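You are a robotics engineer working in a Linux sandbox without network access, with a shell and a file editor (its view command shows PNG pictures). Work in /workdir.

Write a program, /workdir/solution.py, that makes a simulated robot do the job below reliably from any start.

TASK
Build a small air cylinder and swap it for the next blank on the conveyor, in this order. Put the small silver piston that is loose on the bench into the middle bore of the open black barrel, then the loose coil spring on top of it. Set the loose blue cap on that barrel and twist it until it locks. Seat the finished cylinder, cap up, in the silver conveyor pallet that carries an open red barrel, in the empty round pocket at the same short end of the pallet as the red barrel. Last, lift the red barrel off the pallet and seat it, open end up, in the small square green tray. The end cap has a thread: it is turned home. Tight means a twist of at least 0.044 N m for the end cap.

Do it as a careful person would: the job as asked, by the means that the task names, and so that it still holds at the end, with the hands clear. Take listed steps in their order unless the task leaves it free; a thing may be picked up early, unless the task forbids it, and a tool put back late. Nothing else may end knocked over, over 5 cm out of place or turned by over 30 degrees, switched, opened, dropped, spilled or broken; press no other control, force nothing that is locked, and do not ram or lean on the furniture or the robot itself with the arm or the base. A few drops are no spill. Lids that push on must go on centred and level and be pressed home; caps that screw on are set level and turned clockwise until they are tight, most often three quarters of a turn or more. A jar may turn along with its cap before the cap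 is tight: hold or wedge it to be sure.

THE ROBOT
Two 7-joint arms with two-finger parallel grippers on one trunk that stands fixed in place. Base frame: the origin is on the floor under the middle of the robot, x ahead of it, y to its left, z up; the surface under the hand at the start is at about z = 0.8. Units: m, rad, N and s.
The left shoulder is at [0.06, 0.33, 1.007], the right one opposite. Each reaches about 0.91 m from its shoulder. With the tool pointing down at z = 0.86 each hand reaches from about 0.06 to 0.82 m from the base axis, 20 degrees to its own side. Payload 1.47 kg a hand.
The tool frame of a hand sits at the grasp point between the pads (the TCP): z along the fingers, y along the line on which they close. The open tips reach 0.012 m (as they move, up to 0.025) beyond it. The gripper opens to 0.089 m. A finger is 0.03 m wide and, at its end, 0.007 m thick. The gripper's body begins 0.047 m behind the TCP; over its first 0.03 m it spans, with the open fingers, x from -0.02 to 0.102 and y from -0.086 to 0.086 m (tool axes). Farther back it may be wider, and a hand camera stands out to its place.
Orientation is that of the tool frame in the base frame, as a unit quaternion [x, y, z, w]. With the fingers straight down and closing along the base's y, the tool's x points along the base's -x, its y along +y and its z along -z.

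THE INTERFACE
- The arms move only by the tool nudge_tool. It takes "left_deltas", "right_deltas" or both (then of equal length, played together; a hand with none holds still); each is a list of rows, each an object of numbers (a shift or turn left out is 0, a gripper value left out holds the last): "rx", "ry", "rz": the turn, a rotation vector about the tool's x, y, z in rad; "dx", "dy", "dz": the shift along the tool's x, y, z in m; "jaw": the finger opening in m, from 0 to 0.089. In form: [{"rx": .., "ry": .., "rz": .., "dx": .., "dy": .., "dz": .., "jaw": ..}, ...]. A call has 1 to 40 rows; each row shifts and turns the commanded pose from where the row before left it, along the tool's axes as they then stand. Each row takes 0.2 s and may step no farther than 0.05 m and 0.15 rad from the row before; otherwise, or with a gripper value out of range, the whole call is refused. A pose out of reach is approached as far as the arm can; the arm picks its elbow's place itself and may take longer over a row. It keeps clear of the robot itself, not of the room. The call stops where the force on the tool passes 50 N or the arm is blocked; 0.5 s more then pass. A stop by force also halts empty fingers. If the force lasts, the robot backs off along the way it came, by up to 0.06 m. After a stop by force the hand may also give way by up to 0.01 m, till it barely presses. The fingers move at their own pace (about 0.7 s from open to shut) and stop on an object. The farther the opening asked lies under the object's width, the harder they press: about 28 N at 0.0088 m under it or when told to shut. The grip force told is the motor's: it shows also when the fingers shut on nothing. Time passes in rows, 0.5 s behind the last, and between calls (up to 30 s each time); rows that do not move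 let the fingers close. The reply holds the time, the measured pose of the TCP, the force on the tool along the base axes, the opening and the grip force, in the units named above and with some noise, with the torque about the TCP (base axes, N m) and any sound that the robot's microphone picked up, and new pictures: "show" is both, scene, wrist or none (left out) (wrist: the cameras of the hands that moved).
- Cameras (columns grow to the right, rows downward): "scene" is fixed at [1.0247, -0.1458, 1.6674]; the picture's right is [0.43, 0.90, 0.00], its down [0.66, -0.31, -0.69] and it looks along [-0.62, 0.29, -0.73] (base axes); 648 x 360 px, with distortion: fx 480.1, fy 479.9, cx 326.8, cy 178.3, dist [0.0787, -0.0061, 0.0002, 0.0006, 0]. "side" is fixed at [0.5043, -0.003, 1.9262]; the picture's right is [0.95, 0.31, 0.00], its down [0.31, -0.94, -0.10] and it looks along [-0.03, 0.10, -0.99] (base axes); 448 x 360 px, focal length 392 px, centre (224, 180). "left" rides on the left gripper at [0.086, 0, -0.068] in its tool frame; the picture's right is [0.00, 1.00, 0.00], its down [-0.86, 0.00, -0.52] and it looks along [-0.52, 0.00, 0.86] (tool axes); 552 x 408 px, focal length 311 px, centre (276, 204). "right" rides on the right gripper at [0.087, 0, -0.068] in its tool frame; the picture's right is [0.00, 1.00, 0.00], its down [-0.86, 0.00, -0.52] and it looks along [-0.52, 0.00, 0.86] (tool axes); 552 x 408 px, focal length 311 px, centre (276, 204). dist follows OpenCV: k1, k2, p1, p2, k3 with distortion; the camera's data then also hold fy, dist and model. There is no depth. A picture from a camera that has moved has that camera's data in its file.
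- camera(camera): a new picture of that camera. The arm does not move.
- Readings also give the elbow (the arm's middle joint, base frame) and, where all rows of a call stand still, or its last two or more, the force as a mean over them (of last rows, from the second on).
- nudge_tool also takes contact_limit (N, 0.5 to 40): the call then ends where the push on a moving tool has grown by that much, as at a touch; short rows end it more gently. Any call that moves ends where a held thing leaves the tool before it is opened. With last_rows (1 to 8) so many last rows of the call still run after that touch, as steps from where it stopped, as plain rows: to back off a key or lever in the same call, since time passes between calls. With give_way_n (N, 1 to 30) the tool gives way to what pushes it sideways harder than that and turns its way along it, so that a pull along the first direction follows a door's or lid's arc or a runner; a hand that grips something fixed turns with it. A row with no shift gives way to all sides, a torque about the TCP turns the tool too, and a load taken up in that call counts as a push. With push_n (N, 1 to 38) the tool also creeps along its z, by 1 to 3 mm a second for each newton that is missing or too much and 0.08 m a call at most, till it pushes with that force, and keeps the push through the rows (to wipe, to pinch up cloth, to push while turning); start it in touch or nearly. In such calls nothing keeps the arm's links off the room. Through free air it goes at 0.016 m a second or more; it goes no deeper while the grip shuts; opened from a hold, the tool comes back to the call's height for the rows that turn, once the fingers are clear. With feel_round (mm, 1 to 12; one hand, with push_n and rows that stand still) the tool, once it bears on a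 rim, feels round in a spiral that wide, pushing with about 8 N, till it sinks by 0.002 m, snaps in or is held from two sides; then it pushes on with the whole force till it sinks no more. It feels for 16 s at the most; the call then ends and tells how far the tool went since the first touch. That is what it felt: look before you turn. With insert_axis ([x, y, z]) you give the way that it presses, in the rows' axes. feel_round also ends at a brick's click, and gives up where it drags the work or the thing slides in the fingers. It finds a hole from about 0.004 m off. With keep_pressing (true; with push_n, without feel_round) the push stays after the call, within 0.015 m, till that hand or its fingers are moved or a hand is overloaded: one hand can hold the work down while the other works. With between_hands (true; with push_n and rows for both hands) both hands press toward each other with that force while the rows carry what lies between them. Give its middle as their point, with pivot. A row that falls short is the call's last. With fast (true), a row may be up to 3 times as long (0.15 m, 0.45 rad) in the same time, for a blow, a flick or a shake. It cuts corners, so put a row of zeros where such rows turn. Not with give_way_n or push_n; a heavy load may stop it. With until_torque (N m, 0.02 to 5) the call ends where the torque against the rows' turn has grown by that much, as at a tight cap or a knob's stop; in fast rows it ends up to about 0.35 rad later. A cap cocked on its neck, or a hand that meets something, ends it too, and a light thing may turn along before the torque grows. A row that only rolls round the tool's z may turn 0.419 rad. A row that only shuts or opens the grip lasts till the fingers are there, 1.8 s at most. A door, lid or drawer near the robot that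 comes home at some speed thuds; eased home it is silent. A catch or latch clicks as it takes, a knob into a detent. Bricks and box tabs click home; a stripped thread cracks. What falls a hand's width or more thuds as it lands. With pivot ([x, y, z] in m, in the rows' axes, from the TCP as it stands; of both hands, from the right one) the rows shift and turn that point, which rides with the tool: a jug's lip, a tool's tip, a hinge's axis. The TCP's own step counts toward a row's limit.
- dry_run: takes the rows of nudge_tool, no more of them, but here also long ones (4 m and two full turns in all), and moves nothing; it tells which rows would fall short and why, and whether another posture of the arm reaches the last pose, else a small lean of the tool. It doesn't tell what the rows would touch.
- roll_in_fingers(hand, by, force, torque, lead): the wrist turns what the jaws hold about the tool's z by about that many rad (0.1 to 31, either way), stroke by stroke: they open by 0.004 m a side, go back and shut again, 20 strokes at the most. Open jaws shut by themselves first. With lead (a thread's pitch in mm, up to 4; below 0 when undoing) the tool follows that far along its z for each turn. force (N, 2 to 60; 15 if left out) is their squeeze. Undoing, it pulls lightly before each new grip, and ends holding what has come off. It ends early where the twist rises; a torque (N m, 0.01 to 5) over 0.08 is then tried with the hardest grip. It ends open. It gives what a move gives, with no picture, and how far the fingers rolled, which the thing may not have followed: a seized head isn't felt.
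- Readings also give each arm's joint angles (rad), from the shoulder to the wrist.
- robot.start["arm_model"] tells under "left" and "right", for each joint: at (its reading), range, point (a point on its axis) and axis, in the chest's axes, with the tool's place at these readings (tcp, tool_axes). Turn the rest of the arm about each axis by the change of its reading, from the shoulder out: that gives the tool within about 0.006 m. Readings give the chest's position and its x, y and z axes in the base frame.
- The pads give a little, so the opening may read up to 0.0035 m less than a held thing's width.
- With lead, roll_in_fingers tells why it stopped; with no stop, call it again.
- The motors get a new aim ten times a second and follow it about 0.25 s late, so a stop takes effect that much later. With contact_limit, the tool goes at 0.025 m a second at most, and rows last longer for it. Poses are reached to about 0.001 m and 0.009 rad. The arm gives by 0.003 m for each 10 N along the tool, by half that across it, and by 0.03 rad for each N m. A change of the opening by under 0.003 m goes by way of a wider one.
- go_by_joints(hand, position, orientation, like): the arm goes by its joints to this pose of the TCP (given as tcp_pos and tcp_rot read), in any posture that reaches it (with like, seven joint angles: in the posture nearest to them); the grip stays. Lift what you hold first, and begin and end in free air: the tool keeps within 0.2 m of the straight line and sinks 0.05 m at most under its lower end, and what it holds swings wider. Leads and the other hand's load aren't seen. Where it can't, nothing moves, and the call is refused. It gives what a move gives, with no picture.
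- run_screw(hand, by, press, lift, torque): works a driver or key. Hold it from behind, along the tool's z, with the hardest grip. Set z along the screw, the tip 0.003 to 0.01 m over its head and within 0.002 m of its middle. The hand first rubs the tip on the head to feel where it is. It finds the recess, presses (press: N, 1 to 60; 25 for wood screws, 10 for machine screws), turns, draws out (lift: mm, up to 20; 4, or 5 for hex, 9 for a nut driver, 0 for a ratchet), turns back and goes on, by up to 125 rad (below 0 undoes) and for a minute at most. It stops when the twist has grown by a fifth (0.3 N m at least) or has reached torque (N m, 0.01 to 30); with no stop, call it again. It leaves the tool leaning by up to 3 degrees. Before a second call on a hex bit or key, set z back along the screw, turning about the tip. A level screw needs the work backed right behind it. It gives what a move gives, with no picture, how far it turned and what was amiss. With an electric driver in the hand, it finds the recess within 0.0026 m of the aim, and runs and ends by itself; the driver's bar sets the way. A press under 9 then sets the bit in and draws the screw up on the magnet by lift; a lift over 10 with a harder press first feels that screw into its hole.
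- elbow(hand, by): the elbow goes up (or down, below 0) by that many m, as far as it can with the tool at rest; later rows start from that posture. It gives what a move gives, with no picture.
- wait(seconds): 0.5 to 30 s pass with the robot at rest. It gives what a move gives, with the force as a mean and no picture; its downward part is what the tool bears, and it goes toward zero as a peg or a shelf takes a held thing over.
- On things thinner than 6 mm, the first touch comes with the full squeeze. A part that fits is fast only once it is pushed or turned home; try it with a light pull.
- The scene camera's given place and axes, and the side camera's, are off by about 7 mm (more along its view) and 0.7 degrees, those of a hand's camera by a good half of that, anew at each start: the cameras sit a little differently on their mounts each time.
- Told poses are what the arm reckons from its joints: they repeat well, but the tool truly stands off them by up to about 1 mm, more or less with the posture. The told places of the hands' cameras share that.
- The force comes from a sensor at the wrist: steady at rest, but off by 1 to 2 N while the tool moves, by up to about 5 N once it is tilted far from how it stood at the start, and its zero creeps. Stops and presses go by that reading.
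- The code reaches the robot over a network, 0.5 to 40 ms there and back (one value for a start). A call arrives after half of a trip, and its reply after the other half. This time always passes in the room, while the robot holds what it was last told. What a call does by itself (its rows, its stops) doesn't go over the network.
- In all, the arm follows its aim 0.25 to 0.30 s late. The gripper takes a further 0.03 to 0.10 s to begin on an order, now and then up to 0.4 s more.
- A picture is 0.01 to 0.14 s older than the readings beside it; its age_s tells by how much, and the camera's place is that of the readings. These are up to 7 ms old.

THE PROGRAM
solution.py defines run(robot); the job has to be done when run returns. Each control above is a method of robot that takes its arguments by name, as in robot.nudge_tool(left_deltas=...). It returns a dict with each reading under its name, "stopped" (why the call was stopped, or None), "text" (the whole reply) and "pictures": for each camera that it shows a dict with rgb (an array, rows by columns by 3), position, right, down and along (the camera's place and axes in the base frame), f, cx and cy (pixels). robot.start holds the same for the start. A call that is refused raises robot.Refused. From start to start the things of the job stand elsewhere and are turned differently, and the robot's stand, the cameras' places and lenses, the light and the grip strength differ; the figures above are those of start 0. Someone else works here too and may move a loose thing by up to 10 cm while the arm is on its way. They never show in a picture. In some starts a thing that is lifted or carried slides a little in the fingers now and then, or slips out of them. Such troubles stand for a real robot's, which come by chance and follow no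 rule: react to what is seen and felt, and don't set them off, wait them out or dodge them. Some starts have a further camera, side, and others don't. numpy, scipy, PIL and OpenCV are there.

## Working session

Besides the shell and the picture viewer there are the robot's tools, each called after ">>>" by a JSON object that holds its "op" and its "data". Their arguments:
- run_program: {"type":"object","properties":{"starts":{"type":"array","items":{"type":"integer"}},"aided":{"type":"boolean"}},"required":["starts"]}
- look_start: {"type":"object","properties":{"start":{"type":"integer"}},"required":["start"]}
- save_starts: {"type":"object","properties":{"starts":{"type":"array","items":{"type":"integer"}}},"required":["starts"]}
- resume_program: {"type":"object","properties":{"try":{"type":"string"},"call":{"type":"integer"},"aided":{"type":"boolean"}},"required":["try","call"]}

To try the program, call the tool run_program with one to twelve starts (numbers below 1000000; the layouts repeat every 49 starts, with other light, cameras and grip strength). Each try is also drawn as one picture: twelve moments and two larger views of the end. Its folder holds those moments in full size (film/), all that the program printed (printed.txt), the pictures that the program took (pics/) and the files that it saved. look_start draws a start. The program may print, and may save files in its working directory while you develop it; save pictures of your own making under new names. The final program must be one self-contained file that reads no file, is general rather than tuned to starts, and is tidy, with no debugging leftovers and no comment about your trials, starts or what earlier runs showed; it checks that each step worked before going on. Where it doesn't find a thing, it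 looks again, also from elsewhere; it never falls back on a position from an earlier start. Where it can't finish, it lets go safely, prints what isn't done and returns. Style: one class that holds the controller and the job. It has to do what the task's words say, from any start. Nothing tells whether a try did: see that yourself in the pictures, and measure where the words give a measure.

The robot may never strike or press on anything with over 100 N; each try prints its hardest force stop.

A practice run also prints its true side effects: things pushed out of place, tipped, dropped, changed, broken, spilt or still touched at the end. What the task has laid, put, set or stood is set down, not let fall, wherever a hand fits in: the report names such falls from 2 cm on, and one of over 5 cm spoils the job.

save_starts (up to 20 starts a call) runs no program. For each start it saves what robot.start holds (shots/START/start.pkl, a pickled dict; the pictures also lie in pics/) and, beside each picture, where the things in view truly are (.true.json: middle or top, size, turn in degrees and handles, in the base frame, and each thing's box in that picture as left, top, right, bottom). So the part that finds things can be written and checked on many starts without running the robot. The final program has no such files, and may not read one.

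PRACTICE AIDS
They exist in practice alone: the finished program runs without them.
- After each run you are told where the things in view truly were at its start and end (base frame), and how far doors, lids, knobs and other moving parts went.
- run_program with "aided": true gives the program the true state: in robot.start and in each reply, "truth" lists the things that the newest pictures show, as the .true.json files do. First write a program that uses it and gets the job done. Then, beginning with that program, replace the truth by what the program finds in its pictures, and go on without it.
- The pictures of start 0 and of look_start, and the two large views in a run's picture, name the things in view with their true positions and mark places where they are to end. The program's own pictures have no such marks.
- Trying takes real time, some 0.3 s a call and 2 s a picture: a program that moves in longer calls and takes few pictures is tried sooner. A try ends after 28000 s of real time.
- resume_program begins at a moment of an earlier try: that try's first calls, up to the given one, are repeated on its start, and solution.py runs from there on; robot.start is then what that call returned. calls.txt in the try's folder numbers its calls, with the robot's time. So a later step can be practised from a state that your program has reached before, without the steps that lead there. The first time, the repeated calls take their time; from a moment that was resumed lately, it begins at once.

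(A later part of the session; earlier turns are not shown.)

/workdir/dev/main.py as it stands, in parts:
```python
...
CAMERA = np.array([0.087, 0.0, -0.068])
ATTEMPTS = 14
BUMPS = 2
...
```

```bash
cd /workdir; sed -n 800,1140p dev/main.py
```

```text
    def roomiest(self, place, width, swings):
        """Of these swings, the first that keeps the fingers clear of whatever the last picture shows near a place."""
        costs = [clutter(self.view, place, width, self.stance(place, swing)) for swing in swings]
        return next(swing for swing, cost in zip(swings, costs) if cost < min(costs) + 0.03)

    def way_is_free(self, start, end):
        """Looks whether the bench is bare between two things."""
        middle = (start + end) / 2
        swing = self.swing_along(middle, np.cross(UP, end - start))
        view = self.look_at(middle, self.facing(middle, 50 + (swing - 50) % 180), 0.24, slant=0.3)
        return crowding(view, start, end) < 0.5

    # Handling

    def held_base(self):
        at, axes = self.pose()
        return at + axes @ self.held.point

    def follow_slide(self):
        """Looks whether the held thing has slid in the fingers; under an upright tool it slides straight down.
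        Its rounded edges make it seem a little farther off than it is."""
        if self.held.thing.slack:
            view, base = self.look(), self.held_base()
            seen, score = fit([view], self.held.thing, base - 0.004 * UP, 0.008, True)
            slide = seen + 0.013 * (view.origin - seen) - base
            if score > 0.5 and -0.018 < slide[2] < -0.002:
                self.held.point += self.pose()[1].T @ slide * [self.tilt > 0, 0, 1]

    def touch(self, place, axes, jaw=TIPS_TOGETHER, above=0.008):
        """Feels with the fingertips for a surface; tells how far it is above the place where it is expected."""
        top = self.tips_on(place, axes, jaw)
        self.travel(top + above * UP, axes, jaw)
        return self.pose()[0][2] - top[2] if self.lower(above + 0.006, 2) else -np.inf

    def feel_top(self, thing, place):
        """Touches a thing's rim on two sides; tells how much higher the thing stands than at this place."""
        rise = self.touch(place + thing.height * UP, self.stance(place), jaw=thing.width - 0.01, above=0.014)
        self.lift(0.01)
        return rise

    def grip(self, thing, place, swing, depth, lean=0.0):
        """Shuts the fingers on a thing, with their tips `depth` under its top."""
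        axes, wide = self.stance(place, swing, lean), thing.width + 0.01
        goal = self.tips_on(place + (thing.height - depth) * UP, axes, thing.width)
        self.travel(goal + (depth + 0.03) * UP, axes, wide)
        if self.move(goal, step=0.003, rest=1, contact_limit=3):
            raise RuntimeError(f'the fingers met something on the way to the {thing.name}')
        self.set_jaw(max(thing.slim - 0.011, 0.001))
        if not thing.slim - 0.004 < self.reading[self.hand + '_opening'] < thing.width + 0.002:
            self.open_and_leave(wide)
            raise RuntimeError(f'the fingers missed the {thing.name}')
        at, now = self.pose()
        self.last_seen[thing.name] = self.last_held[thing.name] = place
        self.strikes = []
        self.held = SimpleNamespace(thing=thing, swing=swing, point=now.T @ (place - at) * [1, 0, 1])
        self.places.pop(thing.name, None)

    def pick(self, thing):
        """Grips a thing and lifts it just clear."""
        place = self.locate(thing)
        swings = np.roll((0, -30, 30) if self.tilt else (0, 30, 60, 90, 120, 150), -self.attempt)
        self.grip(thing, place, self.roomiest(place, thing.width, swings), thing.depth)
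        if place[2] < BENCH + 0.002:
            self.depot = place
        self.lift(0.01 if thing in (*SILVER, CAP) else 0.02)

    def open_and_leave(self, jaw):
        self.set_jaw(jaw)
        self.lift(0.035)

    def release(self):
        thing, self.held = self.held.thing, None
        self.last_held[thing.name] = self.pose()[0]
        self.open_and_leave(thing.width + 0.008)

    def set_down(self):
        self.lower(0.022, 5)
        self.places[self.held.thing.name] = np.r_[self.held_base()[:2], BENCH]
        self.release()

    def put_down(self):
        """Sets the held thing down on the spot of the bench that was cleared last."""
        axes = self.stance(self.depot, self.held.swing)
        self.travel(self.depot + 0.015 * UP - axes @ self.held.point, axes)
        self.set_down()

    def make_room(self, thing, place, room):
        """Takes a silver part that is too close to the barrel to the spot that was cleared last. The fingers
        come down abreast, clear of the barrel, and catch the part however it lies."""
        barrel = self.find(BARREL)
        away, distance = (place - barrel) * LEVEL, flat_distance(place, barrel)
        if self.depot is None or flat_distance(self.depot, shoulder(self.hand)) > arm_reach(BENCH + 0.1, 0.0):
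            return
        if BARREL.width / 2 < distance < min(room, flat_distance(self.depot, barrel) - 0.01):
            self.grip(part(thing.name, slim=thing.width, width=0.027, height=0.02),
                      barrel + away * max(0.038 / distance, 1), (self.swing_along(place, away) - 50) % 180 - 20, 0.0185)
            self.lift(0.01)
            self.put_down()
            raise RuntimeError(f'the {thing.name} was too close to the barrel')

    def stand_up(self, thing, place, top):
        """Takes a toppled part, tips it up and lets it settle; a silver one is taken by its foot, with a corner of
        the fingertips. A part that points the wrong way for the wrist is only turned round."""
        swing = self.swing_along(place, -top)
        backward = not 50 < swing < 310
        if backward:
            top, swing = -top, (swing + 180) % 360
        width, beside, gap = (0.0155, 0.015 - thing.height / 2, 0.0015) if thing in SILVER else (thing.width, 0, 0.005)
        self.grip(part(thing.name, width=width, height=width), place + beside * top * LEVEL, swing - 70, width - gap,
                  lean=-0.14)
        middle = self.pose()[1].T @ (place + width / 2 * UP - self.pose()[0])
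        self.depot = place
        self.lift(0.01)
        wrists = {swing: place - 0.25 * self.facing(place, swing, 1.1)[:, 2] for swing in range(240, 300, 15)}
        aside = next((swing for swing, wrist in wrists.items() if np.hypot(*wrist[:2]) > 0.15), 300)
        for swing, tilt in [(70, -0.14)] if backward and thing is not SPRING else [(aside, 0.0), (aside, 1.1)]:
            if self.move(self.goal[self.hand][0], self.facing(place, swing, tilt), contact_limit=8):
                raise RuntimeError(f'there is no room to stand the {thing.name} up')
        at, axes = self.pose()
        self.set_down()
        self.places[thing.name] = np.r_[(at + axes @ middle)[:2], BENCH]
        self.unwind()

    def bring(self, thing, target):
        """Takes a thing to just over its target, skimming the bench where the way is free; returns that place."""
        place, start = self.find(target), self.find(thing)
        if flat_distance(start, place) > 0.04:
            place = self.locate(target)
        skim = target is BARREL and flat_distance(start, place) > 0.07 and self.way_is_free(start, place)
        self.pick(thing)
        self.offered, axes = thing, self.stance(place, self.held.swing)
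        at, goal = self.goal[self.hand][0], place + (target.height + 0.01 + thing.slack) * UP - axes @ self.held.point
        if skim:
            beside = goal + (at - goal) * 0.065 / flat_distance(at, goal)
            self.sweep(np.r_[beside[:2], at[2]], axes, step=0.022)
            self.sweep(np.r_[beside[:2], goal[2]])
        (self.go if skim else self.travel)(goal, axes)
        self.follow_slide()
        if self.lower(self.held_base()[2] - place[2] - target.height - 0.003, 3, step=0.0025):
            self.lift(0.003)
        return place

    def centre(self, place, axes):
        """Brings the held thing's base over a place. The arm's places come in steps of about a millimetre, so
        the last of the miss is taken out by leaning the tool."""
        goal = place - axes @ self.held.point
        goal[2] = self.goal[self.hand][0][2]
        if flat_distance(self.held_base(), place) > 0.0015 or angle_between(self.goal[self.hand][1], axes) > 0.03:
            self.go(goal, axes)
        for _ in range(6):
            base, (goal, goal_axes) = self.held_base(), self.goal[self.hand]
            miss = (place - base) * LEVEL
            if np.linalg.norm(miss) < 0.00025:
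                return
            leaned = turn(np.cross(miss, UP) / (goal - base)[2]) @ goal_axes
            if angle_between(leaned, axes) < 0.025:
                self.sweep(goal, leaned, rest=2)
            else:
                self.sweep(goal + miss + (goal_axes - axes) @ self.held.point * LEVEL, axes, rest=2)

    def insert(self, rim, sink, trials, force):
        """Tries the held thing on the middle of a `rim` till it goes more than `sink` past it; tells whether it did.
        A trial is a further swing and a shift, as a complex number in the tool's x and y. A thing that has slid
        in the fingers bears sooner, so the hand's highest stop so far also counts as being on the rim."""
        highest = (rim + self.pose()[0] - self.held_base())[2]
        clear = 0.003 if self.held.thing in SILVER else 2 * sink + 0.0025
        for swing, shift in trials:
            axes = self.stance(rim, self.held.swing + swing)
            self.centre(rim + shift.real * np.cross(UP, axes[:, 1]) + shift.imag * axes[:, 1], axes)
            if not self.lower(self.held_base()[2] - rim[2] + 2 * sink + 0.008, force):
                break
            self.follow_slide()
            height = self.pose()[0][2]
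            if min(height - highest, self.held_base()[2] - rim[2]) < -sink:
                return True
            highest = max(highest, height)
            self.lift(highest + clear - height)
        return False

    # The job

    def in_bore(self, thing):
        """Feels that nothing stands on the barrel, and looks whether the thing shows bright in its black sleeve."""
        barrel = self.locate(BARREL)
        rise = self.touch(barrel + BARREL.height * UP, self.stance(barrel), jaw=0.003, above=0.028)
        if rise > 0.004:
            self.places[thing.name] = barrel + (BARREL.height + rise - thing.height) * UP
            return False
        barrel = self.locate(BARREL)
        return glint(self.view, barrel, *thing.shows) - glint(self.view, barrel, 0.0105, 0.023) > 0.5

    def load(self, thing):
        """Puts the piston or the spring into the barrel's bore, as far as the fingers can follow it."""
        if self.offered is not thing or thing.name in self.places or not self.in_bore(thing):
            self.offered = None
            self.use_hand_for(BARREL, thing)
            barrel = self.bring(thing, BARREL)
            if not self.insert(barrel + 0.0245 * UP, 0.004, [(0, shift) for shift in 0.0003 * SPIRAL], 3.5):
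                raise RuntimeError(f'the {thing.name} did not go into the bore')
            self.release()
            if not self.in_bore(thing):
                raise RuntimeError(f'the {thing.name} is not in the bore')
        self.loose.remove(thing)

    def cap_is_on(self):
        """Looks whether the cap lies on the barrel; one that is far off its middle is noted to be picked anew."""
        barrel = self.find(BARREL)
        place = self.examine(CYLINDER, barrel)
        if place is not None and flat_distance(place, barrel) > 0.0045:
            self.places[CAP.name] = place + BARREL.height * UP
        return place is not None and CAP.name not in self.places

    def lay_cap(self, barrel):
        self.centre(barrel, self.stance(barrel, self.held.swing))
        if not self.lower(0.012, 2.5):
            raise self.miss(BARREL)
        self.release()

    def square_cap(self):
        """Squeezes cap and barrel from two sides: being equally wide, both move to the fingers' middle."""
        for swing in (90, 0):
            barrel = self.find(BARREL)
            self.grip(CYLINDER, barrel, swing, 0.009)
            at, axes = self.pose()
            self.places[BARREL.name] = barrel + axes[:, 1] * LEVEL * ((at + 0.018 * axes[:, 2] - barrel) @ axes[:, 1])
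            self.release()

    def cap_rise(self):
        """Feels how far the cap stands above where it is when tight."""
        barrel = self.find(BARREL)
        return self.touch(barrel + CYLINDER.height * UP, self.stance(barrel))

    def set_cap(self):
        """Lays the cap on the barrel and tries one heading after another, till its three lugs drop into the
        notches. For that it is held by its very rim, so that the fingers stay above the barrel."""
        if self.offered is not CAP or not self.cap_is_on():
            self.use_hand_for(BARREL, CAP)
            self.lay_cap(self.bring(CAP, BARREL))
            if not self.cap_is_on():
                raise RuntimeError('the cap does not lie on the barrel')
        self.square_cap()
        rise = self.cap_rise()
        if rise > 0.0021:
            base = self.find(BARREL) + (CYLINDER.height - CAP.height + rise) * UP
            self.grip(CAP, base, 0, 0.0035)
            self.lift(0.006)
            if not self.insert(base, 0.0017, [(swing, 0) for swing in (24, 48, 72, 96, 108, 84, 60, 36, 12, 0)], 2.5):
                self.lay_cap(base)
                raise RuntimeError('the cap did not find the notches')
            self.release()
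            rise = self.cap_rise()
        if abs(rise) > 0.0021:
            raise RuntimeError('the cap does not sit in the barrel')
        self.places[CYLINDER.name] = self.places.pop(BARREL.name)

    def twist(self, rows, push):
        """Presses on the cap and turns it clockwise; tells how far it went, if its resistance stopped it."""
        before = self.pose()[1]
        stopped = self.nudge([STILL] * 6 + [{'rz': 0.035}] * rows, push_n=push, until_torque=0.09)
        return angle_between(before, self.pose()[1]) if stopped else np.inf

    def tighten(self):
        """Turns the cap home with the fingertips on its top, whose push also holds the barrel on the bench."""
        self.use_hand_for(CYLINDER)
        place = self.locate(CYLINDER)
        rise = self.touch(place + CYLINDER.height * UP, self.facing(place, 135 + 35 * SIDE[self.hand]))
        if rise < -0.003:
            raise self.miss(CYLINDER)
        push = min(20 + 6 * self.attempt, 35)
        first, second = self.twist(34, push), self.twist(12, push)
        at, axes = self.pose()
        rise = (at - self.tips_on(place + CYLINDER.height * UP, axes, TIPS_TOGETHER))[2]
        self.places[CYLINDER.name] = np.r_[at[:2], BENCH]
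        self.lift(0.03)
        if first == np.inf or second > 0.09 or rise > 0.0025 or (first < 0.2 and not self.attempt):
            raise RuntimeError('the cap is not tight yet')

    def seat(self, thing, target, floor):
        """Stands a thing on the floor of the pocket or the tray. One that is not then down in it is taken up again,
        so that the next attempt begins with it level on the bench."""
        self.use_hand_for(CYLINDER if target is POCKET else TRAY, BLANK, tilts=(0.0, 0.54, 0.75))
        place = self.bring(thing, target)
        trials = [(0, shift) for shift in 0.00055 * SPIRAL]
        if not self.insert(place + target.height * UP, (target.height - floor) / 2, trials, 4):
            raise RuntimeError(f'the {thing.name} did not go into the {target.name}')
        self.release()
        self.places[thing.name] = place + floor * UP
        off = self.locate(thing) - place
        if np.hypot(*off[:2]) > 0.008 or abs(off[2] - floor) > 0.0017:
            self.miss(target)
            self.pick(thing)
            raise RuntimeError(f'the {thing.name} does not sit in the {target.name}')

    def recover(self):
        """Eases the hand off whatever it met, and sets down what it holds."""
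        self.goal[self.hand] = self.pose()
        if self.strained:
            self.unwind()
        elif self.pose()[0][2] < BENCH + 0.22:
            self.move(self.pose()[0] + 0.01 * UP)
        if self.held:
            self.put_down()

    def complete(self, step):
        """Tries a step again and again, unless the hand keeps bumping into something; tells whether it has worked."""
        self.bumps = 0
        for self.attempt in range(ATTEMPTS):
            try:
                if self.attempt and self.hand:
                    self.recover()
                step()
                return True
            except (RuntimeError, self.robot.Refused) as trouble:
                print(f'Trouble: {trouble}.')
            if self.bumps > BUMPS:
                break
        return False

    def withdraw(self):
        """Sets down whatever is still held and takes the hand clear."""
        if self.held:
            self.put_down()
        if self.hand:
            self.park()

    def run(self):
        steps = {'putting the piston into the barrel': lambda: self.load(PISTON),
                 'putting the spring on the piston': lambda: self.load(SPRING),
                 'setting the cap on the barrel': self.set_cap,
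                 'tightening the cap': self.tighten,
                 'seating the cylinder in the pallet': lambda: self.seat(CYLINDER, POCKET, 0.0),
                 'seating the red barrel in the tray': lambda: self.seat(BLANK, TRAY, 0.004)}
        left = list(steps)
        while left and self.complete(steps[left[0]]):
            left.pop(0)
        self.complete(self.withdraw)
        print('Not done: ' + '; '.join(left) + '.' if left else 'The job is done.')


def run(robot):
    CylinderJob(robot).run()
```

```bash
cd /workdir; sed -n 40,155p runs/051_start15/say.txt | cut -c1-200
```

```text
  97.3    located piston [ 0.4888 -0.2085  0.8   ] [('relief', 0.0), ('piston', 0.38), ('spring', 0.28)] off [-0.2 -0.5] tilt 0
 105.2 PICKED piston call 79 right [0.4888, -0.2092, 0.8421] F [-0.2, 0.0, -0.5] jaw 0.0079 28.4 
 108.9 DROP piston 0.0347 [ 0.3861 -0.1085  0.8675]
 111.8 PRINT Trouble: the piston slipped out of the fingers.
 114.4       NOW small piston [0.361, -0.118, 0.806] tilt 103 was [0.489, -0.208, 0.811]
 114.4 look 22 examine<locate<in_bore call 87
 114.4    located black barrel [ 0.3616 -0.0833  0.8   ] [('black barrel', 0.98)] off [-0.4 -0.3] tilt 0
 123.6    top -0.3145
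 125.7 look 23 examine<locate<in_bore call 93
 125.7    located black barrel [ 0.3617 -0.0833  0.8   ] [('black barrel', 0.96)] off [-0.3 -0.3] tilt 0
 125.7    in bore False -0.3919
 125.7    overview of [ 0.3866 -0.1074  0.8   ] 60
 129.7 look 24 overview<search<use_hand_for call 97
 129.7    overview of [ 0.3866 -0.1074  0.8   ] 150
 133.7 look 25 overview<search<use_hand_for call 99
 133.7    overview of [ 0.6381 -0.4006  0.8   ] 60
 138.0 look 26 overview<search<use_hand_for call 102
 138.0    found piston [ 0.6427 -0.4083  0.8   ] off [ 281.7 -290.3] tilt 103
 142.6 look 27 examine<locate<bring call 105
 142.6    located black barrel [ 0.3616 -0.0833  0.8   ] [('black barrel', 0.98)] off [-0.4 -0.3] tilt 0
 148.6 look 28 way_is_free<bring<load call 109
 148.6    way False 0.9323
 154.8 look 29 identify<locate<pick call 114
 159.7 look 30 identify<locate<pick call 118
 159.7    located piston None [('relief', 0.099)]
 159.7 PRINT Trouble: the piston is not where it was seen.
 159.7    overview of [ 0.6427 -0.4083  0.8   ] 60
 164.8 look 31 overview<search<use_hand_for call 121
 164.8    overview of [ 0.5408 -0.4035  0.8   ] 150
 168.8 look 32 overview<search<use_hand_for call 123
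 168.8    found piston [ 0.5403 -0.4039  0.8   ] off [ 179.3 -285.9] tilt 103
 176.2 look 33 examine<locate<bring call 127
 176.2    located black barrel [ 0.3617 -0.0835  0.8   ] [('black barrel', 0.99)] off [-0.3 -0.5] tilt 0
 182.5 look 34 way_is_free<bring<load call 131
 182.5    way False 0.7197
 186.8 look 35 identify<locate<pick call 135
 192.8 look 36 identify<locate<pick call 140
 192.8    located piston None [('relief', 0.142)]
 192.8 PRINT Trouble: the piston is not where it was seen.
 192.8    overview of [ 0.5403 -0.4039  0.8   ] 60
 197.2 look 37 overview<search<use_hand_for call 143
 197.2    overview of [ 0.5384 -0.4084  0.8   ] 150
 201.2 look 38 overview<search<use_hand_for call 145
 201.2    found piston [ 0.5411 -0.4043  0.8   ] off [ 180.1 -286.3] tilt 103
 208.8 look 39 examine<locate<bring call 149
 208.8    located black barrel [ 0.3616 -0.0834  0.8   ] [('black barrel', 0.98)] off [-0.4 -0.4] tilt 0
 215.0 look 40 way_is_free<bring<load call 153
 215.0    way False 0.7413
 220.5 look 41 identify<locate<pick call 158
 225.3 look 42 identify<locate<pick call 162
 225.3    located piston None [('relief', 0.131)]
 225.3 PRINT Trouble: the piston is not where it was seen.
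 225.3    overview of [ 0.5411 -0.4043  0.8   ] 60
 230.1 look 43 overview<search<use_hand_for call 165
 230.1    overview of [ 0.541  -0.3178  0.8   ] 150
 233.8 look 44 overview<search<use_hand_for call 167
 233.8    overview of [ 0.6443 -0.4081  0.8   ] 60
 237.6 look 45 overview<search<use_hand_for call 169
 237.6    found piston [ 0.6422 -0.404   0.8   ] off [ 281.2 -286. ] tilt 103
 243.3 look 46 examine<locate<bring call 173
 243.3    located black barrel [ 0.3615 -0.0834  0.8   ] [('black barrel', 0.98)] off [-0.5 -0.4] tilt 0
 250.6 look 47 way_is_free<bring<load call 178
 250.6    way False 0.9319
 255.7 look 48 identify<locate<pick call 182
 260.5 look 49 identify<locate<pick call 186
 260.5    located piston None [('relief', 0.097)]
 260.5 PRINT Trouble: the piston is not where it was seen.
 260.5    overview of [ 0.6422 -0.404   0.8   ] 60
 265.7 look 50 overview<search<use_hand_for call 189
 265.7    overview of [ 0.6008 -0.4692  0.8   ] 150
 269.9 look 51 overview<search<use_hand_for call 191
 269.9    overview of [ 0.5238 -0.4582  0.8   ] 150
 271.9 look 52 overview<search<use_hand_for call 193
 271.9    overview of [ 0.5875 -0.4437  0.8   ] 60
 275.9 look 53 overview<search<use_hand_for call 195
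 275.9    overview of [ 0.6422 -0.404   0.8   ] 150
 279.7 look 54 overview<search<use_hand_for call 197
 279.7    overview of [ 0.5312 -0.4539  0.8   ] 150
 281.9 look 55 overview<search<use_hand_for call 199
 281.9    overview of [ 0.6014 -0.4284  0.8   ] 60
 285.9 look 56 overview<search<use_hand_for call 201
 285.9    overview of [ 0.605  -0.4669  0.8   ] 150
 289.9 look 57 overview<search<use_hand_for call 203
 289.9    overview of [0.35 0.   0.8 ] 60
 296.6 look 58 overview<search<use_hand_for call 206
 296.6    overview of [ 0.2401 -0.0618  0.8   ] 150
 300.4 look 59 overview<search<use_hand_for call 208
 300.4    found piston [ 0.2429 -0.0512  0.8   ] off [-118.1   66.8] tilt 103
 304.9 look 60 examine<locate<bring call 211
 304.9    located black barrel [ 0.3618 -0.0835  0.8   ] [('black barrel', 0.98)] off [-0.2 -0.5] tilt 0
 310.1 look 61 way_is_free<bring<load call 215
 310.1    way True 0.1649
 315.0 look 62 identify<locate<pick call 219
 319.9 look 63 identify<locate<pick call 223
 323.4 look 64 identify<locate<pick call 227
 326.4 look 65 identify<locate<pick call 229
 327.7 look 66 identify<locate<pick call 231
 327.7    located piston None [('relief', 0.043), ('piston', 0.11), ('spring', 0.1), ('lying', 0.13)]
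 327.7 PRINT Trouble: the piston is not where it was seen.
 329.4    overview of [ 0.2429 -0.0512  0.8   ] 60
 332.3 look 67 overview<search<use_hand_for call 235
 332.3    overview of [ 0.2234 -0.0684  0.8   ] 150
 336.2 look 68 overview<search<use_hand_for call 237
 336.2    overview of [ 0.2406 -0.0541  0.8   ] 60
 340.2 look 69 overview<search<use_hand_for call 239
 340.2    found piston [ 0.3573 -0.117   0.8   ] off [-3.7  1. ] tilt 103
 343.7 look 70 identify<locate<pick call 242
 348.6 look 71 identify<locate<pick call 246
 352.1 look 72 identify<locate<pick call 250
 355.1 look 73 identify<locate<pick call 252
 356.5 look 74 identify<locate<pick call 254
 356.5    ROOM piston 0.07 0.0355 off [-0.7 -1. ] tilt 103
 370.3 set down call 262 right [0.4894, -0.2081, 0.8397] F [0.2, -0.3, -0.1] jaw 0.0241 27.5 
 374.1    PECK piston True z 0.1 drift [ 489.6 -208.3] F [0.4, -0.1, 0.5] call 263
 376.8    located piston None [('relief', 0.002), ('piston', 0.09), ('spring', 0.11), ('lying', 0.42)]
 376.8 PRINT Trouble: the piston was too close to the barrel.
```

```bash
cd /workdir; sed -i 's/^ATTEMPTS = 14/ATTEMPTS = 20/' dev/main.py; cp dev/main.py dev/main_v13.py; cp dev/main.py solution.py; python -m py_compile solution.py && echo ok; python -m pyflakes solution.py 2>/dev/null; grep -n "open(\|truth\|pickle" solution.py
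```

```text
ok
632:    def is_open(self, lead):
646:        leads = [lead for lead in leads if self.is_open(lead) and flat_distance(lead.place, middle) < far]
```

>>> {"op": "run_program", "data": {"starts": [147,148,149,150,151,152,153,154,155,156,158,159]}}

```text
start 147: the program ran to its end; ended at 503 s after 336 calls; force stops 0; side effects: none; picture: runs/052_start147/film.png
truly, at the start (base frame, m): small piston middle [0.444, -0.192, 0.811], turned 26.0 degrees; barrel black top [0.367, -0.074, 0.802], turned -153.0 degrees; coil spring middle [0.277, -0.046, 0.808], turned -3.0 degrees; narrow-bore barrel middle [0.367, -0.074, 0.812], turned -116.0 degrees; pallet 07 front left pocket top [0.711, 0.274, 0.965], turned -90.0 degrees; wide-bore barrel middle [0.711, 0.208, 0.977], turned -80.0 degrees; green sample tray top [0.518, -0.033, 0.804], turned 141.0 degrees; relay module middle [0.489, -0.125, 0.821], turned -78.0 degrees; end cap middle [0.319, -0.2, 0.804], turned -90.0 degrees
truly, at the end (base frame, m): barrel black top [0.71, 0.275, 0.967], turned -110.0 degrees; narrow-bore barrel middle [0.71, 0.275, 0.977], turned -73.0 degrees; pallet 07 front left pocket top [0.711, 0.274, 0.965], turned -90.0 degrees; wide-bore barrel middle [0.518, -0.032, 0.816], turned -107.0 degrees; green sample tray top [0.518, -0.033, 0.804], turned 141.0 degrees; cap feed button middle [0.555, -0.541, 0.854], slid to -0.0 (shut 0.0, open 0.003); spring feed button middle [0.555, -0.589, 0.854], slid to -0.0 (shut 0.0, open 0.003); belt stop button middle [0.555, -0.493, 0.854], slid to -0.0 (shut 0.0, open 0.003); belt start button middle [0.555, -0.445, 0.854], slid to -0.0 (shut 0.0, open 0.003)
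truly, parts that move: left data plug front screw turns from 0 (shut) to 720 (open) degrees: 0 at the start, 0 to 0 on the way, 0 at the end; breaker box door turns from 0 (shut) to 100 (open) degrees: 0 at the start, 0 to 0 on the way, 0 at the end; belt start button slides from 0 (shut) to 3 (open) mm: -0 at the start, -0 to -0 on the way, -0 at the end; right data plug front screw turns from 0 (shut) to 720 (open) degrees: 0 at the start, 0 to 0 on the way, 0 at the end; belt stop button slides from 0 (shut) to 3 (open) mm: -0 at the start, -0 to -0 on the way, -0 at the end; main switch turns from 0 (shut) to 90 (open) degrees: 90 at the start, 90 to 90 on the way, 90 at the end; circuit breaker turns from 0 (shut) to 50 (open) degrees: 50 at the start, 50 to 50 on the way, 50 at the end; right data plug back screw turns from 0 (shut) to 720 (open) degrees: 0 at the start, 0 to 0 on the way, 0 at the end
Trouble: that is the spring, not the piston.
Trouble: the piston is not where it was seen.
The job is done.

start 148: the program ran to its end; ended at 445 s after 282 calls; force stops 0; side effects: none; picture: runs/052_start148/film.png
truly, at the start (base frame, m): small piston middle [0.299, -0.091, 0.811], turned 175.0 degrees; barrel black top [0.435, -0.058, 0.802], turned -64.0 degrees; coil spring middle [0.398, -0.296, 0.808], turned -66.0 degrees; narrow-bore barrel middle [0.435, -0.058, 0.812], turned -27.0 degrees; pallet 07 front left pocket top [0.711, 0.224, 0.965], turned -90.0 degrees; wide-bore barrel middle [0.711, 0.158, 0.977], turned -80.0 degrees; green sample tray top [0.573, 0.002, 0.804], turned -173.0 degrees
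truly, at the end (base frame, m): small piston middle [0.712, 0.225, 0.978], turned -165.0 degrees; barrel black top [0.711, 0.225, 0.967], turned -32.0 degrees; narrow-bore barrel middle [0.711, 0.225, 0.977], turned 5.0 degrees; pallet 07 front left pocket top [0.711, 0.224, 0.965], turned -90.0 degrees; wide-bore barrel middle [0.572, 0.002, 0.816], turned -98.0 degrees; green sample tray top [0.573, 0.002, 0.804], turned -173.0 degrees
truly, parts that move: left data plug front screw turns from 0 (shut) to 720 (open) degrees: 0 at the start, 0 to 0 on the way, 0 at the end; circuit breaker turns from 0 (shut) to 50 (open) degrees: 50 at the start, 50 to 50 on the way, 50 at the end; breaker box door turns from 0 (shut) to 100 (open) degrees: 0 at the start, 0 to 0 on the way, 0 at the end; main switch turns from 0 (shut) to 90 (open) degrees: 90 at the start, 90 to 90 on the way, 90 at the end; belt start button slides from 0 (shut) to 3 (open) mm: -0 at the start, -0 to -0 on the way, -0 at the end; belt stop button slides from 0 (shut) to 3 (open) mm: -0 at the start, -0 to -0 on the way, -0 at the end; cap feed button slides from 0 (shut) to 3 (open) mm: -0 at the start, -0 to -0 on the way, -0 at the end; left data plug back screw turns from 0 (shut) to 720 (open) degrees: 0 at the start, 0 to 0 on the way, 0 at the end
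The job is done.

start 149: the program ran to its end; ended at 491 s after 335 calls; force stops 0; side effects: none; picture: runs/052_start149/film.png
truly, at the start (base frame, m): small piston middle [0.439, 0.017, 0.811], turned 80.0 degrees; barrel black top [0.416, -0.062, 0.802], turned 36.0 degrees; coil spring middle [0.336, -0.036, 0.808], turned -86.0 degrees; narrow-bore barrel middle [0.416, -0.062, 0.812], turned 73.0 degrees; pallet 07 front left pocket top [0.711, 0.274, 0.965], turned -90.0 degrees; wide-bore barrel middle [0.711, 0.208, 0.977], turned -80.0 degrees; green sample tray top [0.553, -0.208, 0.804], turned -36.0 degrees; end cap middle [0.389, -0.2, 0.804], turned -90.0 degrees; relay module middle [0.559, -0.125, 0.821], turned -78.0 degrees
truly, at the end (base frame, m): barrel black top [0.711, 0.275, 0.967], turned 72.0 degrees; narrow-bore barrel middle [0.711, 0.275, 0.977], turned 109.0 degrees; pallet 07 front left pocket top [0.711, 0.274, 0.965], turned -90.0 degrees; wide-bore barrel middle [0.553, -0.208, 0.816], turned -116.0 degrees; green sample tray top [0.553, -0.208, 0.804], turned -36.0 degrees; cap feed button middle [0.555, -0.541, 0.854], slid to -0.0 (shut 0.0, open 0.003); belt stop button middle [0.555, -0.493, 0.854], slid to -0.0 (shut 0.0, open 0.003); belt start button middle [0.555, -0.445, 0.854], slid to -0.0 (shut 0.0, open 0.003)
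truly, parts that move: breaker box door turns from 0 (shut) to 100 (open) degrees: 0 at the start, 0 to 0 on the way, 0 at the end; left data plug front screw turns from 0 (shut) to 720 (open) degrees: 0 at the start, 0 to 0 on the way, 0 at the end; belt start button slides from 0 (shut) to 3 (open) mm: -0 at the start, -0 to -0 on the way, -0 at the end; right data plug front screw turns from 0 (shut) to 720 (open) degrees: 0 at the start, 0 to 0 on the way, 0 at the end; main switch turns from 0 (shut) to 90 (open) degrees: 90 at the start, 90 to 90 on the way, 90 at the end; belt stop button slides from 0 (shut) to 3 (open) mm: -0 at the start, -0 to -0 on the way, -0 at the end; cap feed button slides from 0 (shut) to 3 (open) mm: -0 at the start, -0 to -0 on the way, -0 at the end; belt direction switch turns from 0 (shut) to 90 (open) degrees: 0 at the start, 0 to 0 on the way, 0 at the end
Trouble: that is the spring, not the piston.
The job is done.

start 150: the program ran to its end; ended at 400 s after 274 calls; force stops 0; side effects: none; picture: runs/052_start150/film.png
truly, at the start (base frame, m): small piston middle [0.535, -0.057, 0.811], turned -7.0 degrees; barrel black top [0.425, 0.002, 0.802], turned -27.0 degrees; coil spring middle [0.373, 0.028, 0.808], turned -106.0 degrees; narrow-bore barrel middle [0.425, 0.002, 0.812], turned 10.0 degrees; pallet 07 front left pocket top [0.761, 0.274, 0.965], turned -90.0 degrees; wide-bore barrel middle [0.761, 0.208, 0.977], turned -80.0 degrees; green sample tray top [0.631, -0.143, 0.804], turned -57.0 degrees
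truly, at the end (base frame, m): small piston middle [0.761, 0.274, 0.978], turned 12.0 degrees; barrel black top [0.761, 0.274, 0.967], turned 6.0 degrees; narrow-bore barrel middle [0.761, 0.274, 0.977], turned 43.0 degrees; pallet 07 front left pocket top [0.761, 0.274, 0.965], turned -90.0 degrees; wide-bore barrel middle [0.631, -0.143, 0.816], turned -110.0 degrees; green sample tray top [0.631, -0.143, 0.804], turned -57.0 degrees; cap feed button middle [0.605, -0.541, 0.854], slid to -0.0 (shut 0.0, open 0.003); spring feed button middle [0.605, -0.589, 0.854], slid to -0.0 (shut 0.0, open 0.003)
truly, parts that move: cap feed button slides from 0 (shut) to 3 (open) mm: -0 at the start, -0 to -0 on the way, -0 at the end; spring feed button slides from 0 (shut) to 3 (open) mm: -0 at the start, -0 to -0 on the way, -0 at the end; left data plug front screw turns from 0 (shut) to 720 (open) degrees: 0 at the start, 0 to 0 on the way, 0 at the end; breaker box door turns from 0 (shut) to 100 (open) degrees: 0 at the start, 0 to 0 on the way, 0 at the end; circuit breaker turns from 0 (shut) to 50 (open) degrees: 50 at the start, 50 to 50 on the way, 50 at the end; left data plug back screw turns from 0 (shut) to 720 (open) degrees: 0 at the start, 0 to 0 on the way, 0 at the end; right data plug front screw turns from 0 (shut) to 720 (open) degrees: 0 at the start, 0 to 0 on the way, 0 at the end; belt start button slides from 0 (shut) to 3 (open) mm: -0 at the start, -0 to -0 on the way, -0 at the end
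Trouble: that is the spring, not the piston.
The job is done.

start 151: the program ran to its end; ended at 480 s after 331 calls; force stops 0; side effects: none; picture: runs/052_start151/film.png
truly, at the start (base frame, m): small piston middle [0.259, -0.201, 0.811], turned 147.0 degrees; barrel black top [0.498, -0.182, 0.802], turned -115.0 degrees; coil spring middle [0.319, -0.31, 0.808], turned 136.0 degrees; narrow-bore barrel middle [0.498, -0.182, 0.812], turned -78.0 degrees; pallet 07 front left pocket top [0.711, 0.274, 0.965], turned -90.0 degrees; wide-bore barrel middle [0.711, 0.208, 0.977], turned -80.0 degrees; green sample tray top [0.571, -0.031, 0.804], turned -177.0 degrees; end cap middle [0.347, -0.2, 0.804], turned -90.0 degrees; relay module middle [0.517, -0.125, 0.821], turned -78.0 degrees
truly, at the end (base frame, m): small piston middle [0.712, 0.275, 0.978], turned -178.0 degrees; barrel black top [0.711, 0.275, 0.967], turned -75.0 degrees; narrow-bore barrel middle [0.711, 0.275, 0.977], turned -38.0 degrees; pallet 07 front left pocket top [0.711, 0.274, 0.965], turned -90.0 degrees; wide-bore barrel middle [0.572, -0.031, 0.816], turned -104.0 degrees; green sample tray top [0.571, -0.031, 0.804], turned -177.0 degrees; cap feed button middle [0.555, -0.541, 0.854], slid to -0.0 (shut 0.0, open 0.003); spring feed button middle [0.555, -0.589, 0.854], slid to -0.0 (shut 0.0, open 0.003); belt stop button middle [0.555, -0.493, 0.854], slid to -0.0 (shut 0.0, open 0.003); belt start button middle [0.555, -0.445, 0.854], slid to -0.0 (shut 0.0, open 0.003)
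truly, parts that move: left data plug front screw turns from 0 (shut) to 720 (open) degrees: 0 at the start, 0 to 0 on the way, 0 at the end; right data plug front screw turns from 0 (shut) to 720 (open) degrees: 0 at the start, 0 to 0 on the way, 0 at the end; belt start button slides from 0 (shut) to 3 (open) mm: -0 at the start, -0 to -0 on the way, -0 at the end; main switch turns from 0 (shut) to 90 (open) degrees: 90 at the start, 90 to 90 on the way, 90 at the end; belt stop button slides from 0 (shut) to 3 (open) mm: -0 at the start, -0 to -0 on the way, -0 at the end; cap feed button slides from 0 (shut) to 3 (open) mm: -0 at the start, -0 to -0 on the way, -0 at the end; belt direction switch turns from 0 (shut) to 90 (open) degrees: 0 at the start, 0 to 0 on the way, 0 at the end; spring feed button slides from 0 (shut) to 3 (open) mm: -0 at the start, -0 to -0 on the way, -0 at the end
Trouble: that is the spring, not the piston.
The job is done.

start 152: the program ran to its end; ended at 483 s after 325 calls; force stops 0; side effects: none; picture: runs/052_start152/film.png
truly, at the start (base frame, m): small piston middle [0.338, -0.231, 0.811], turned 13.0 degrees; barrel black top [0.489, -0.155, 0.802], turned -8.0 degrees; coil spring middle [0.449, -0.092, 0.808], turned 61.0 degrees; narrow-bore barrel middle [0.489, -0.155, 0.812], turned 29.0 degrees; pallet 07 front left pocket top [0.711, 0.224, 0.965], turned -90.0 degrees; wide-bore barrel middle [0.711, 0.158, 0.977], turned -80.0 degrees; green sample tray top [0.545, -0.073, 0.804], turned 38.0 degrees; end cap middle [0.397, -0.25, 0.804], turned -90.0 degrees
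truly, at the end (base frame, m): small piston middle [0.712, 0.225, 0.978], turned 49.0 degrees; barrel black top [0.711, 0.224, 0.967], turned 27.0 degrees; coil spring middle [0.712, 0.224, 0.98], turned 90.0 degrees; narrow-bore barrel middle [0.711, 0.224, 0.977], turned 64.0 degrees; pallet 07 front left pocket top [0.711, 0.224, 0.965], turned -90.0 degrees; wide-bore barrel middle [0.545, -0.072, 0.816], turned -105.0 degrees; green sample tray top [0.545, -0.073, 0.804], turned 38.0 degrees
truly, parts that move: left data plug front screw turns from 0 (shut) to 720 (open) degrees: 0 at the start, 0 to 0 on the way, 0 at the end; belt start button slides from 0 (shut) to 3 (open) mm: -0 at the start, -0 to -0 on the way, -0 at the end; right data plug front screw turns from 0 (shut) to 720 (open) degrees: 0 at the start, 0 to 0 on the way, 0 at the end; belt stop button slides from 0 (shut) to 3 (open) mm: -0 at the start, -0 to -0 on the way, -0 at the end; cap feed button slides from 0 (shut) to 3 (open) mm: -0 at the start, -0 to -0 on the way, -0 at the end; left data plug back screw turns from 0 (shut) to 720 (open) degrees: 0 at the start, 0 to 0 on the way, 0 at the end; spring slide slides from 0 (shut) to 68 (open) mm: 0 at the start, 0 to 0 on the way, 0 at the end; breaker box door turns from 0 (shut) to 100 (open) degrees: 0 at the start, 0 to 0 on the way, 0 at the end
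Trouble: that is the spring, not the piston.
The job is done.

start 153: the program ran to its end; ended at 432 s after 294 calls; force stops 0; side effects: none; picture: runs/052_start153/film.png
truly, at the start (base frame, m): small piston middle [0.459, 0.087, 0.811], turned -99.0 degrees; barrel black top [0.358, 0.276, 0.802], turned -148.0 degrees; coil spring middle [0.447, 0.144, 0.808], turned -101.0 degrees; narrow-bore barrel middle [0.358, 0.276, 0.812], turned -111.0 degrees; pallet 07 front left pocket top [0.344, 0.732, 0.965], turned -45.0 degrees; wide-bore barrel middle [0.391, 0.685, 0.977], turned -35.0 degrees; green sample tray top [0.401, 0.479, 0.804], turned -108.0 degrees; left data plug front screw middle [0.516, 0.531, 0.864], turned to 0.0 degrees (shut 0.0, open 720.0); green sample tray middle [0.401, 0.479, 0.805], turned -108.0 degrees; workpiece pallet middle [0.407, 0.748, 0.951], turned -45.0 degrees; left data plug middle [0.532, 0.548, 0.856], turned -45.0 degrees; left data plug back screw middle [0.549, 0.565, 0.864], turned to 0.0 degrees (shut 0.0, open 720.0)
truly, at the end (base frame, m): small piston middle [0.345, 0.733, 0.978], turned -12.0 degrees; barrel black top [0.345, 0.732, 0.967], turned -87.0 degrees; narrow-bore barrel middle [0.345, 0.732, 0.977], turned -50.0 degrees; pallet 07 front left pocket top [0.344, 0.732, 0.965], turned -45.0 degrees; wide-bore barrel middle [0.401, 0.479, 0.817], turned -60.0 degrees; green sample tray top [0.401, 0.479, 0.804], turned -108.0 degrees; end cap middle [0.345, 0.732, 0.99], turned 70.0 degrees; workpiece pallet middle [0.407, 0.748, 0.951], turned -45.0 degrees; left data plug front screw middle [0.516, 0.531, 0.864], turned to 0.0 degrees (shut 0.0, open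 720.0); left data plug back screw middle [0.549, 0.565, 0.864], turned to 0.0 degrees (shut 0.0, open 720.0); left data plug middle [0.532, 0.548, 0.856], turned -45.0 degrees; green sample tray middle [0.401, 0.479, 0.805], turned -108.0 degrees
truly, parts that move: left data plug front screw turns from 0 (shut) to 720 (open) degrees: 0 at the start, 0 to 0 on the way, 0 at the end; left data plug back screw turns from 0 (shut) to 720 (open) degrees: 0 at the start, 0 to 0 on the way, 0 at the end; circuit breaker turns from 0 (shut) to 50 (open) degrees: 50 at the start, 50 to 50 on the way, 50 at the end; breaker box door turns from 0 (shut) to 100 (open) degrees: 0 at the start, 0 to 0 on the way, 0 at the end; belt start button slides from 0 (shut) to 3 (open) mm: -0 at the start, -0 to -0 on the way, -0 at the end; belt stop button slides from 0 (shut) to 3 (open) mm: -0 at the start, -0 to -0 on the way, -0 at the end; main switch turns from 0 (shut) to 90 (open) degrees: 90 at the start, 90 to 90 on the way, 90 at the end; cap feed button slides from 0 (shut) to 3 (open) mm: -0 at the start, -0 to -0 on the way, -0 at the end
Trouble: that is the spring, not the piston.
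The job is done.

start 154: the program ran to its end; ended at 460 s after 302 calls; force stops 0; side effects: none; picture: runs/052_start154/film.png
truly, at the start (base frame, m): small piston middle [0.422, -0.106, 0.811], turned 101.0 degrees; barrel black top [0.493, -0.2, 0.802], turned 10.0 degrees; coil spring middle [0.317, -0.267, 0.808], turned 28.0 degrees; narrow-bore barrel middle [0.493, -0.2, 0.812], turned 47.0 degrees; pallet 07 front left pocket top [0.761, 0.224, 0.965], turned -90.0 degrees; wide-bore barrel middle [0.761, 0.158, 0.977], turned -80.0 degrees; green sample tray top [0.591, -0.071, 0.804], turned -120.0 degrees; end cap middle [0.395, -0.25, 0.804], turned -90.0 degrees
truly, at the end (base frame, m): small piston middle [0.762, 0.225, 0.978], turned 118.0 degrees; barrel black top [0.761, 0.225, 0.967], turned 47.0 degrees; narrow-bore barrel middle [0.761, 0.225, 0.977], turned 84.0 degrees; pallet 07 front left pocket top [0.761, 0.224, 0.965], turned -90.0 degrees; wide-bore barrel middle [0.592, -0.071, 0.816], turned -104.0 degrees; green sample tray top [0.591, -0.071, 0.804], turned -120.0 degrees
truly, parts that move: left data plug front screw turns from 0 (shut) to 720 (open) degrees: 0 at the start, 0 to 0 on the way, 0 at the end; left data plug back screw turns from 0 (shut) to 720 (open) degrees: 0 at the start, 0 to 0 on the way, 0 at the end; belt start button slides from 0 (shut) to 3 (open) mm: -0 at the start, -0 to -0 on the way, -0 at the end; right data plug front screw turns from 0 (shut) to 720 (open) degrees: 0 at the start, 0 to 0 on the way, 0 at the end; breaker box door turns from 0 (shut) to 100 (open) degrees: 0 at the start, 0 to 0 on the way, 0 at the end; main switch turns from 0 (shut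) to 90 (open) degrees: 90 at the start, 90 to 90 on the way, 90 at the end; circuit breaker turns from 0 (shut) to 50 (open) degrees: 50 at the start, 50 to 50 on the way, 50 at the end; belt stop button slides from 0 (shut) to 3 (open) mm: -0 at the start, -0 to -0 on the way, -0 at the end
The job is done.

start 155: the program ran to its end; ended at 465 s after 316 calls; force stops 0; side effects: none; picture: runs/052_start155/film.png
truly, at the start (base frame, m): small piston middle [0.306, -0.026, 0.811], turned -151.0 degrees; barrel black top [0.454, -0.137, 0.802], turned 110.0 degrees; coil spring middle [0.369, -0.075, 0.808], turned -102.0 degrees; narrow-bore barrel middle [0.454, -0.137, 0.812], turned 147.0 degrees; pallet 07 front left pocket top [0.711, 0.274, 0.965], turned -90.0 degrees; wide-bore barrel middle [0.711, 0.208, 0.977], turned -80.0 degrees; green sample tray top [0.544, -0.07, 0.804], turned 129.0 degrees; end cap middle [0.475, -0.2, 0.804], turned -90.0 degrees; green sample tray middle [0.544, -0.07, 0.805], turned 129.0 degrees
truly, at the end (base frame, m): small piston middle [0.712, 0.274, 0.978], turned -139.0 degrees; barrel black top [0.711, 0.274, 0.967], turned 147.0 degrees; coil spring middle [0.712, 0.274, 0.98], turned -80.0 degrees; narrow-bore barrel middle [0.711, 0.274, 0.977], turned -176.0 degrees; pallet 07 front left pocket top [0.711, 0.274, 0.965], turned -90.0 degrees; wide-bore barrel middle [0.544, -0.071, 0.816], turned -108.0 degrees; green sample tray top [0.544, -0.07, 0.804], turned 129.0 degrees; cap feed button middle [0.555, -0.541, 0.854], slid to -0.0 (shut 0.0, open 0.003); belt stop button middle [0.555, -0.493, 0.854], slid to -0.0 (shut 0.0, open 0.003); belt start button middle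 [0.555, -0.445, 0.854], slid to -0.0 (shut 0.0, open 0.003)
truly, parts that move: left data plug front screw turns from 0 (shut) to 720 (open) degrees: 0 at the start, 0 to 0 on the way, 0 at the end; left data plug back screw turns from 0 (shut) to 720 (open) degrees: 0 at the start, 0 to 0 on the way, 0 at the end; right data plug front screw turns from 0 (shut) to 720 (open) degrees: 0 at the start, 0 to 0 on the way, 0 at the end; belt start button slides from 0 (shut) to 3 (open) mm: -0 at the start, -0 to -0 on the way, -0 at the end; breaker box door turns from 0 (shut) to 100 (open) degrees: 0 at the start, 0 to 0 on the way, 0 at the end; main switch turns from 0 (shut) to 90 (open) degrees: 90 at the start, 90 to 90 on the way, 90 at the end; circuit breaker turns from 0 (shut) to 50 (open) degrees: 50 at the start, 50 to 50 on the way, 50 at the end; belt stop button slides from 0 (shut) to 3 (open) mm: -0 at the start, -0 to -0 on the way, -0 at the end
Trouble: that is the spring, not the piston.
The job is done.

start 156: the program ran to its end; ended at 456 s after 286 calls; force stops 0; side effects: none; picture: runs/052_start156/film.png
truly, at the start (base frame, m): small piston middle [0.319, -0.275, 0.811], turned 99.0 degrees; barrel black top [0.32, 0.017, 0.802], turned -125.0 degrees; coil spring middle [0.468, -0.252, 0.808], turned 9.0 degrees; narrow-bore barrel middle [0.32, 0.017, 0.812], turned -88.0 degrees; pallet 07 front left pocket top [0.711, 0.274, 0.965], turned -90.0 degrees; wide-bore barrel middle [0.711, 0.208, 0.977], turned -80.0 degrees; green sample tray top [0.566, -0.061, 0.804], turned -53.0 degrees
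truly, at the end (base frame, m): small piston middle [0.712, 0.274, 0.978], turned -171.0 degrees; barrel black top [0.711, 0.274, 0.967], turned -84.0 degrees; coil spring middle [0.712, 0.274, 0.98], turned 95.0 degrees; narrow-bore barrel middle [0.711, 0.274, 0.977], turned -47.0 degrees; pallet 07 front left pocket top [0.711, 0.274, 0.965], turned -90.0 degrees; wide-bore barrel middle [0.566, -0.06, 0.816], turned -107.0 degrees; green sample tray top [0.566, -0.061, 0.804], turned -53.0 degrees
truly, parts that move: circuit breaker turns from 0 (shut) to 50 (open) degrees: 50 at the start, 50 to 50 on the way, 50 at the end; breaker box door turns from 0 (shut) to 100 (open) degrees: 0 at the start, 0 to 0 on the way, 0 at the end; belt start button slides from 0 (shut) to 3 (open) mm: -0 at the start, -0 to -0 on the way, -0 at the end; belt stop button slides from 0 (shut) to 3 (open) mm: -0 at the start, -0 to -0 on the way, -0 at the end; left data plug front screw turns from 0 (shut) to 720 (open) degrees: 0 at the start, 0 to 0 on the way, 0 at the end; left data plug back screw turns from 0 (shut) to 720 (open) degrees: 0 at the start, 0 to 0 on the way, 0 at the end; main switch turns from 0 (shut) to 90 (open) degrees: 90 at the start, 90 to 90 on the way, 90 at the end; cap feed button slides from 0 (shut) to 3 (open) mm: -0 at the start, -0 to -0 on the way, -0 at the end
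The job is done.

start 158: the program ran to its end; ended at 460 s after 300 calls; force stops 0; side effects: none; picture: runs/052_start158/film.png
truly, at the start (base frame, m): small piston middle [0.423, -0.032, 0.811], turned 38.0 degrees; barrel black top [0.343, -0.153, 0.802], turned -163.0 degrees; coil spring middle [0.427, -0.348, 0.808], turned -71.0 degrees; narrow-bore barrel middle [0.343, -0.153, 0.812], turned -126.0 degrees; pallet 07 front left pocket top [0.711, 0.224, 0.965], turned -90.0 degrees; wide-bore barrel middle [0.711, 0.158, 0.977], turned -80.0 degrees; green sample tray top [0.535, -0.093, 0.804], turned -177.0 degrees
truly, at the end (base frame, m): small piston middle [0.711, 0.225, 0.978], turned 84.0 degrees; barrel black top [0.71, 0.224, 0.967], turned -114.0 degrees; narrow-bore barrel middle [0.71, 0.224, 0.977], turned -77.0 degrees; pallet 07 front left pocket top [0.711, 0.224, 0.965], turned -90.0 degrees; wide-bore barrel middle [0.535, -0.093, 0.816], turned -107.0 degrees; green sample tray top [0.535, -0.093, 0.804], turned -176.0 degrees
truly, parts that move: breaker box door turns from 0 (shut) to 100 (open) degrees: 0 at the start, 0 to 0 on the way, 0 at the end; left data plug back screw turns from 0 (shut) to 720 (open) degrees: 0 at the start, 0 to 0 on the way, 0 at the end; right data plug front screw turns from 0 (shut) to 720 (open) degrees: 0 at the start, 0 to 0 on the way, 0 at the end; main switch turns from 0 (shut) to 90 (open) degrees: 90 at the start, 90 to 90 on the way, 90 at the end; left data plug front screw turns from 0 (shut) to 720 (open) degrees: 0 at the start, 0 to 0 on the way, 0 at the end; belt start button slides from 0 (shut) to 3 (open) mm: -0 at the start, -0 to -0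 on the way, -0 at the end; circuit breaker turns from 0 (shut) to 50 (open) degrees: 50 at the start, 50 to 50 on the way, 50 at the end; belt stop button slides from 0 (shut) to 3 (open) mm: -0 at the start, -0 to -0 on the way, -0 at the end
Trouble: the black barrel is not where it was seen.
The job is done.

start 159: the program ran to its end; ended at 479 s after 307 calls; force stops 0; side effects: none; picture: runs/052_start159/film.png
truly, at the start (base frame, m): small piston middle [0.449, -0.1, 0.811], turned -112.0 degrees; barrel black top [0.319, -0.016, 0.802], turned 49.0 degrees; coil spring middle [0.435, -0.248, 0.808], turned -130.0 degrees; narrow-bore barrel middle [0.319, -0.016, 0.812], turned 86.0 degrees; pallet 07 front left pocket top [0.711, 0.274, 0.965], turned -90.0 degrees; wide-bore barrel middle [0.711, 0.208, 0.977], turned -80.0 degrees; green sample tray top [0.583, 0.039, 0.804], turned -29.0 degrees
truly, at the end (base frame, m): small piston middle [0.712, 0.275, 0.978], turned -76.0 degrees; barrel black top [0.711, 0.275, 0.967], turned 92.0 degrees; narrow-bore barrel middle [0.711, 0.275, 0.977], turned 129.0 degrees; pallet 07 front left pocket top [0.711, 0.274, 0.965], turned -90.0 degrees; wide-bore barrel middle [0.582, 0.039, 0.816], turned -98.0 degrees; green sample tray top [0.583, 0.039, 0.804], turned -29.0 degrees
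truly, parts that move: cap feed button slides from 0 (shut) to 3 (open) mm: -0 at the start, -0 to -0 on the way, -0 at the end; spring feed button slides from 0 (shut) to 3 (open) mm: -0 at the start, -0 to -0 on the way, -0 at the end; belt stop button slides from 0 (shut) to 3 (open) mm: -0 at the start, -0 to -0 on the way, -0 at the end; belt start button slides from 0 (shut) to 3 (open) mm: -0 at the start, -0 to -0 on the way, -0 at the end; circuit breaker turns from 0 (shut) to 50 (open) degrees: 50 at the start, 50 to 50 on the way, 50 at the end; breaker box door turns from 0 (shut) to 100 (open) degrees: 0 at the start, 0 to 0 on the way, 0 at the end; left data plug front screw turns from 0 (shut) to 720 (open) degrees: 0 at the start, 0 to 0 on the way, 0 at the end; left data plug back screw turns from 0 (shut) to 720 (open) degrees: 0 at the start, 0 to 0 on the way, 0 at the end
The job is done.
```

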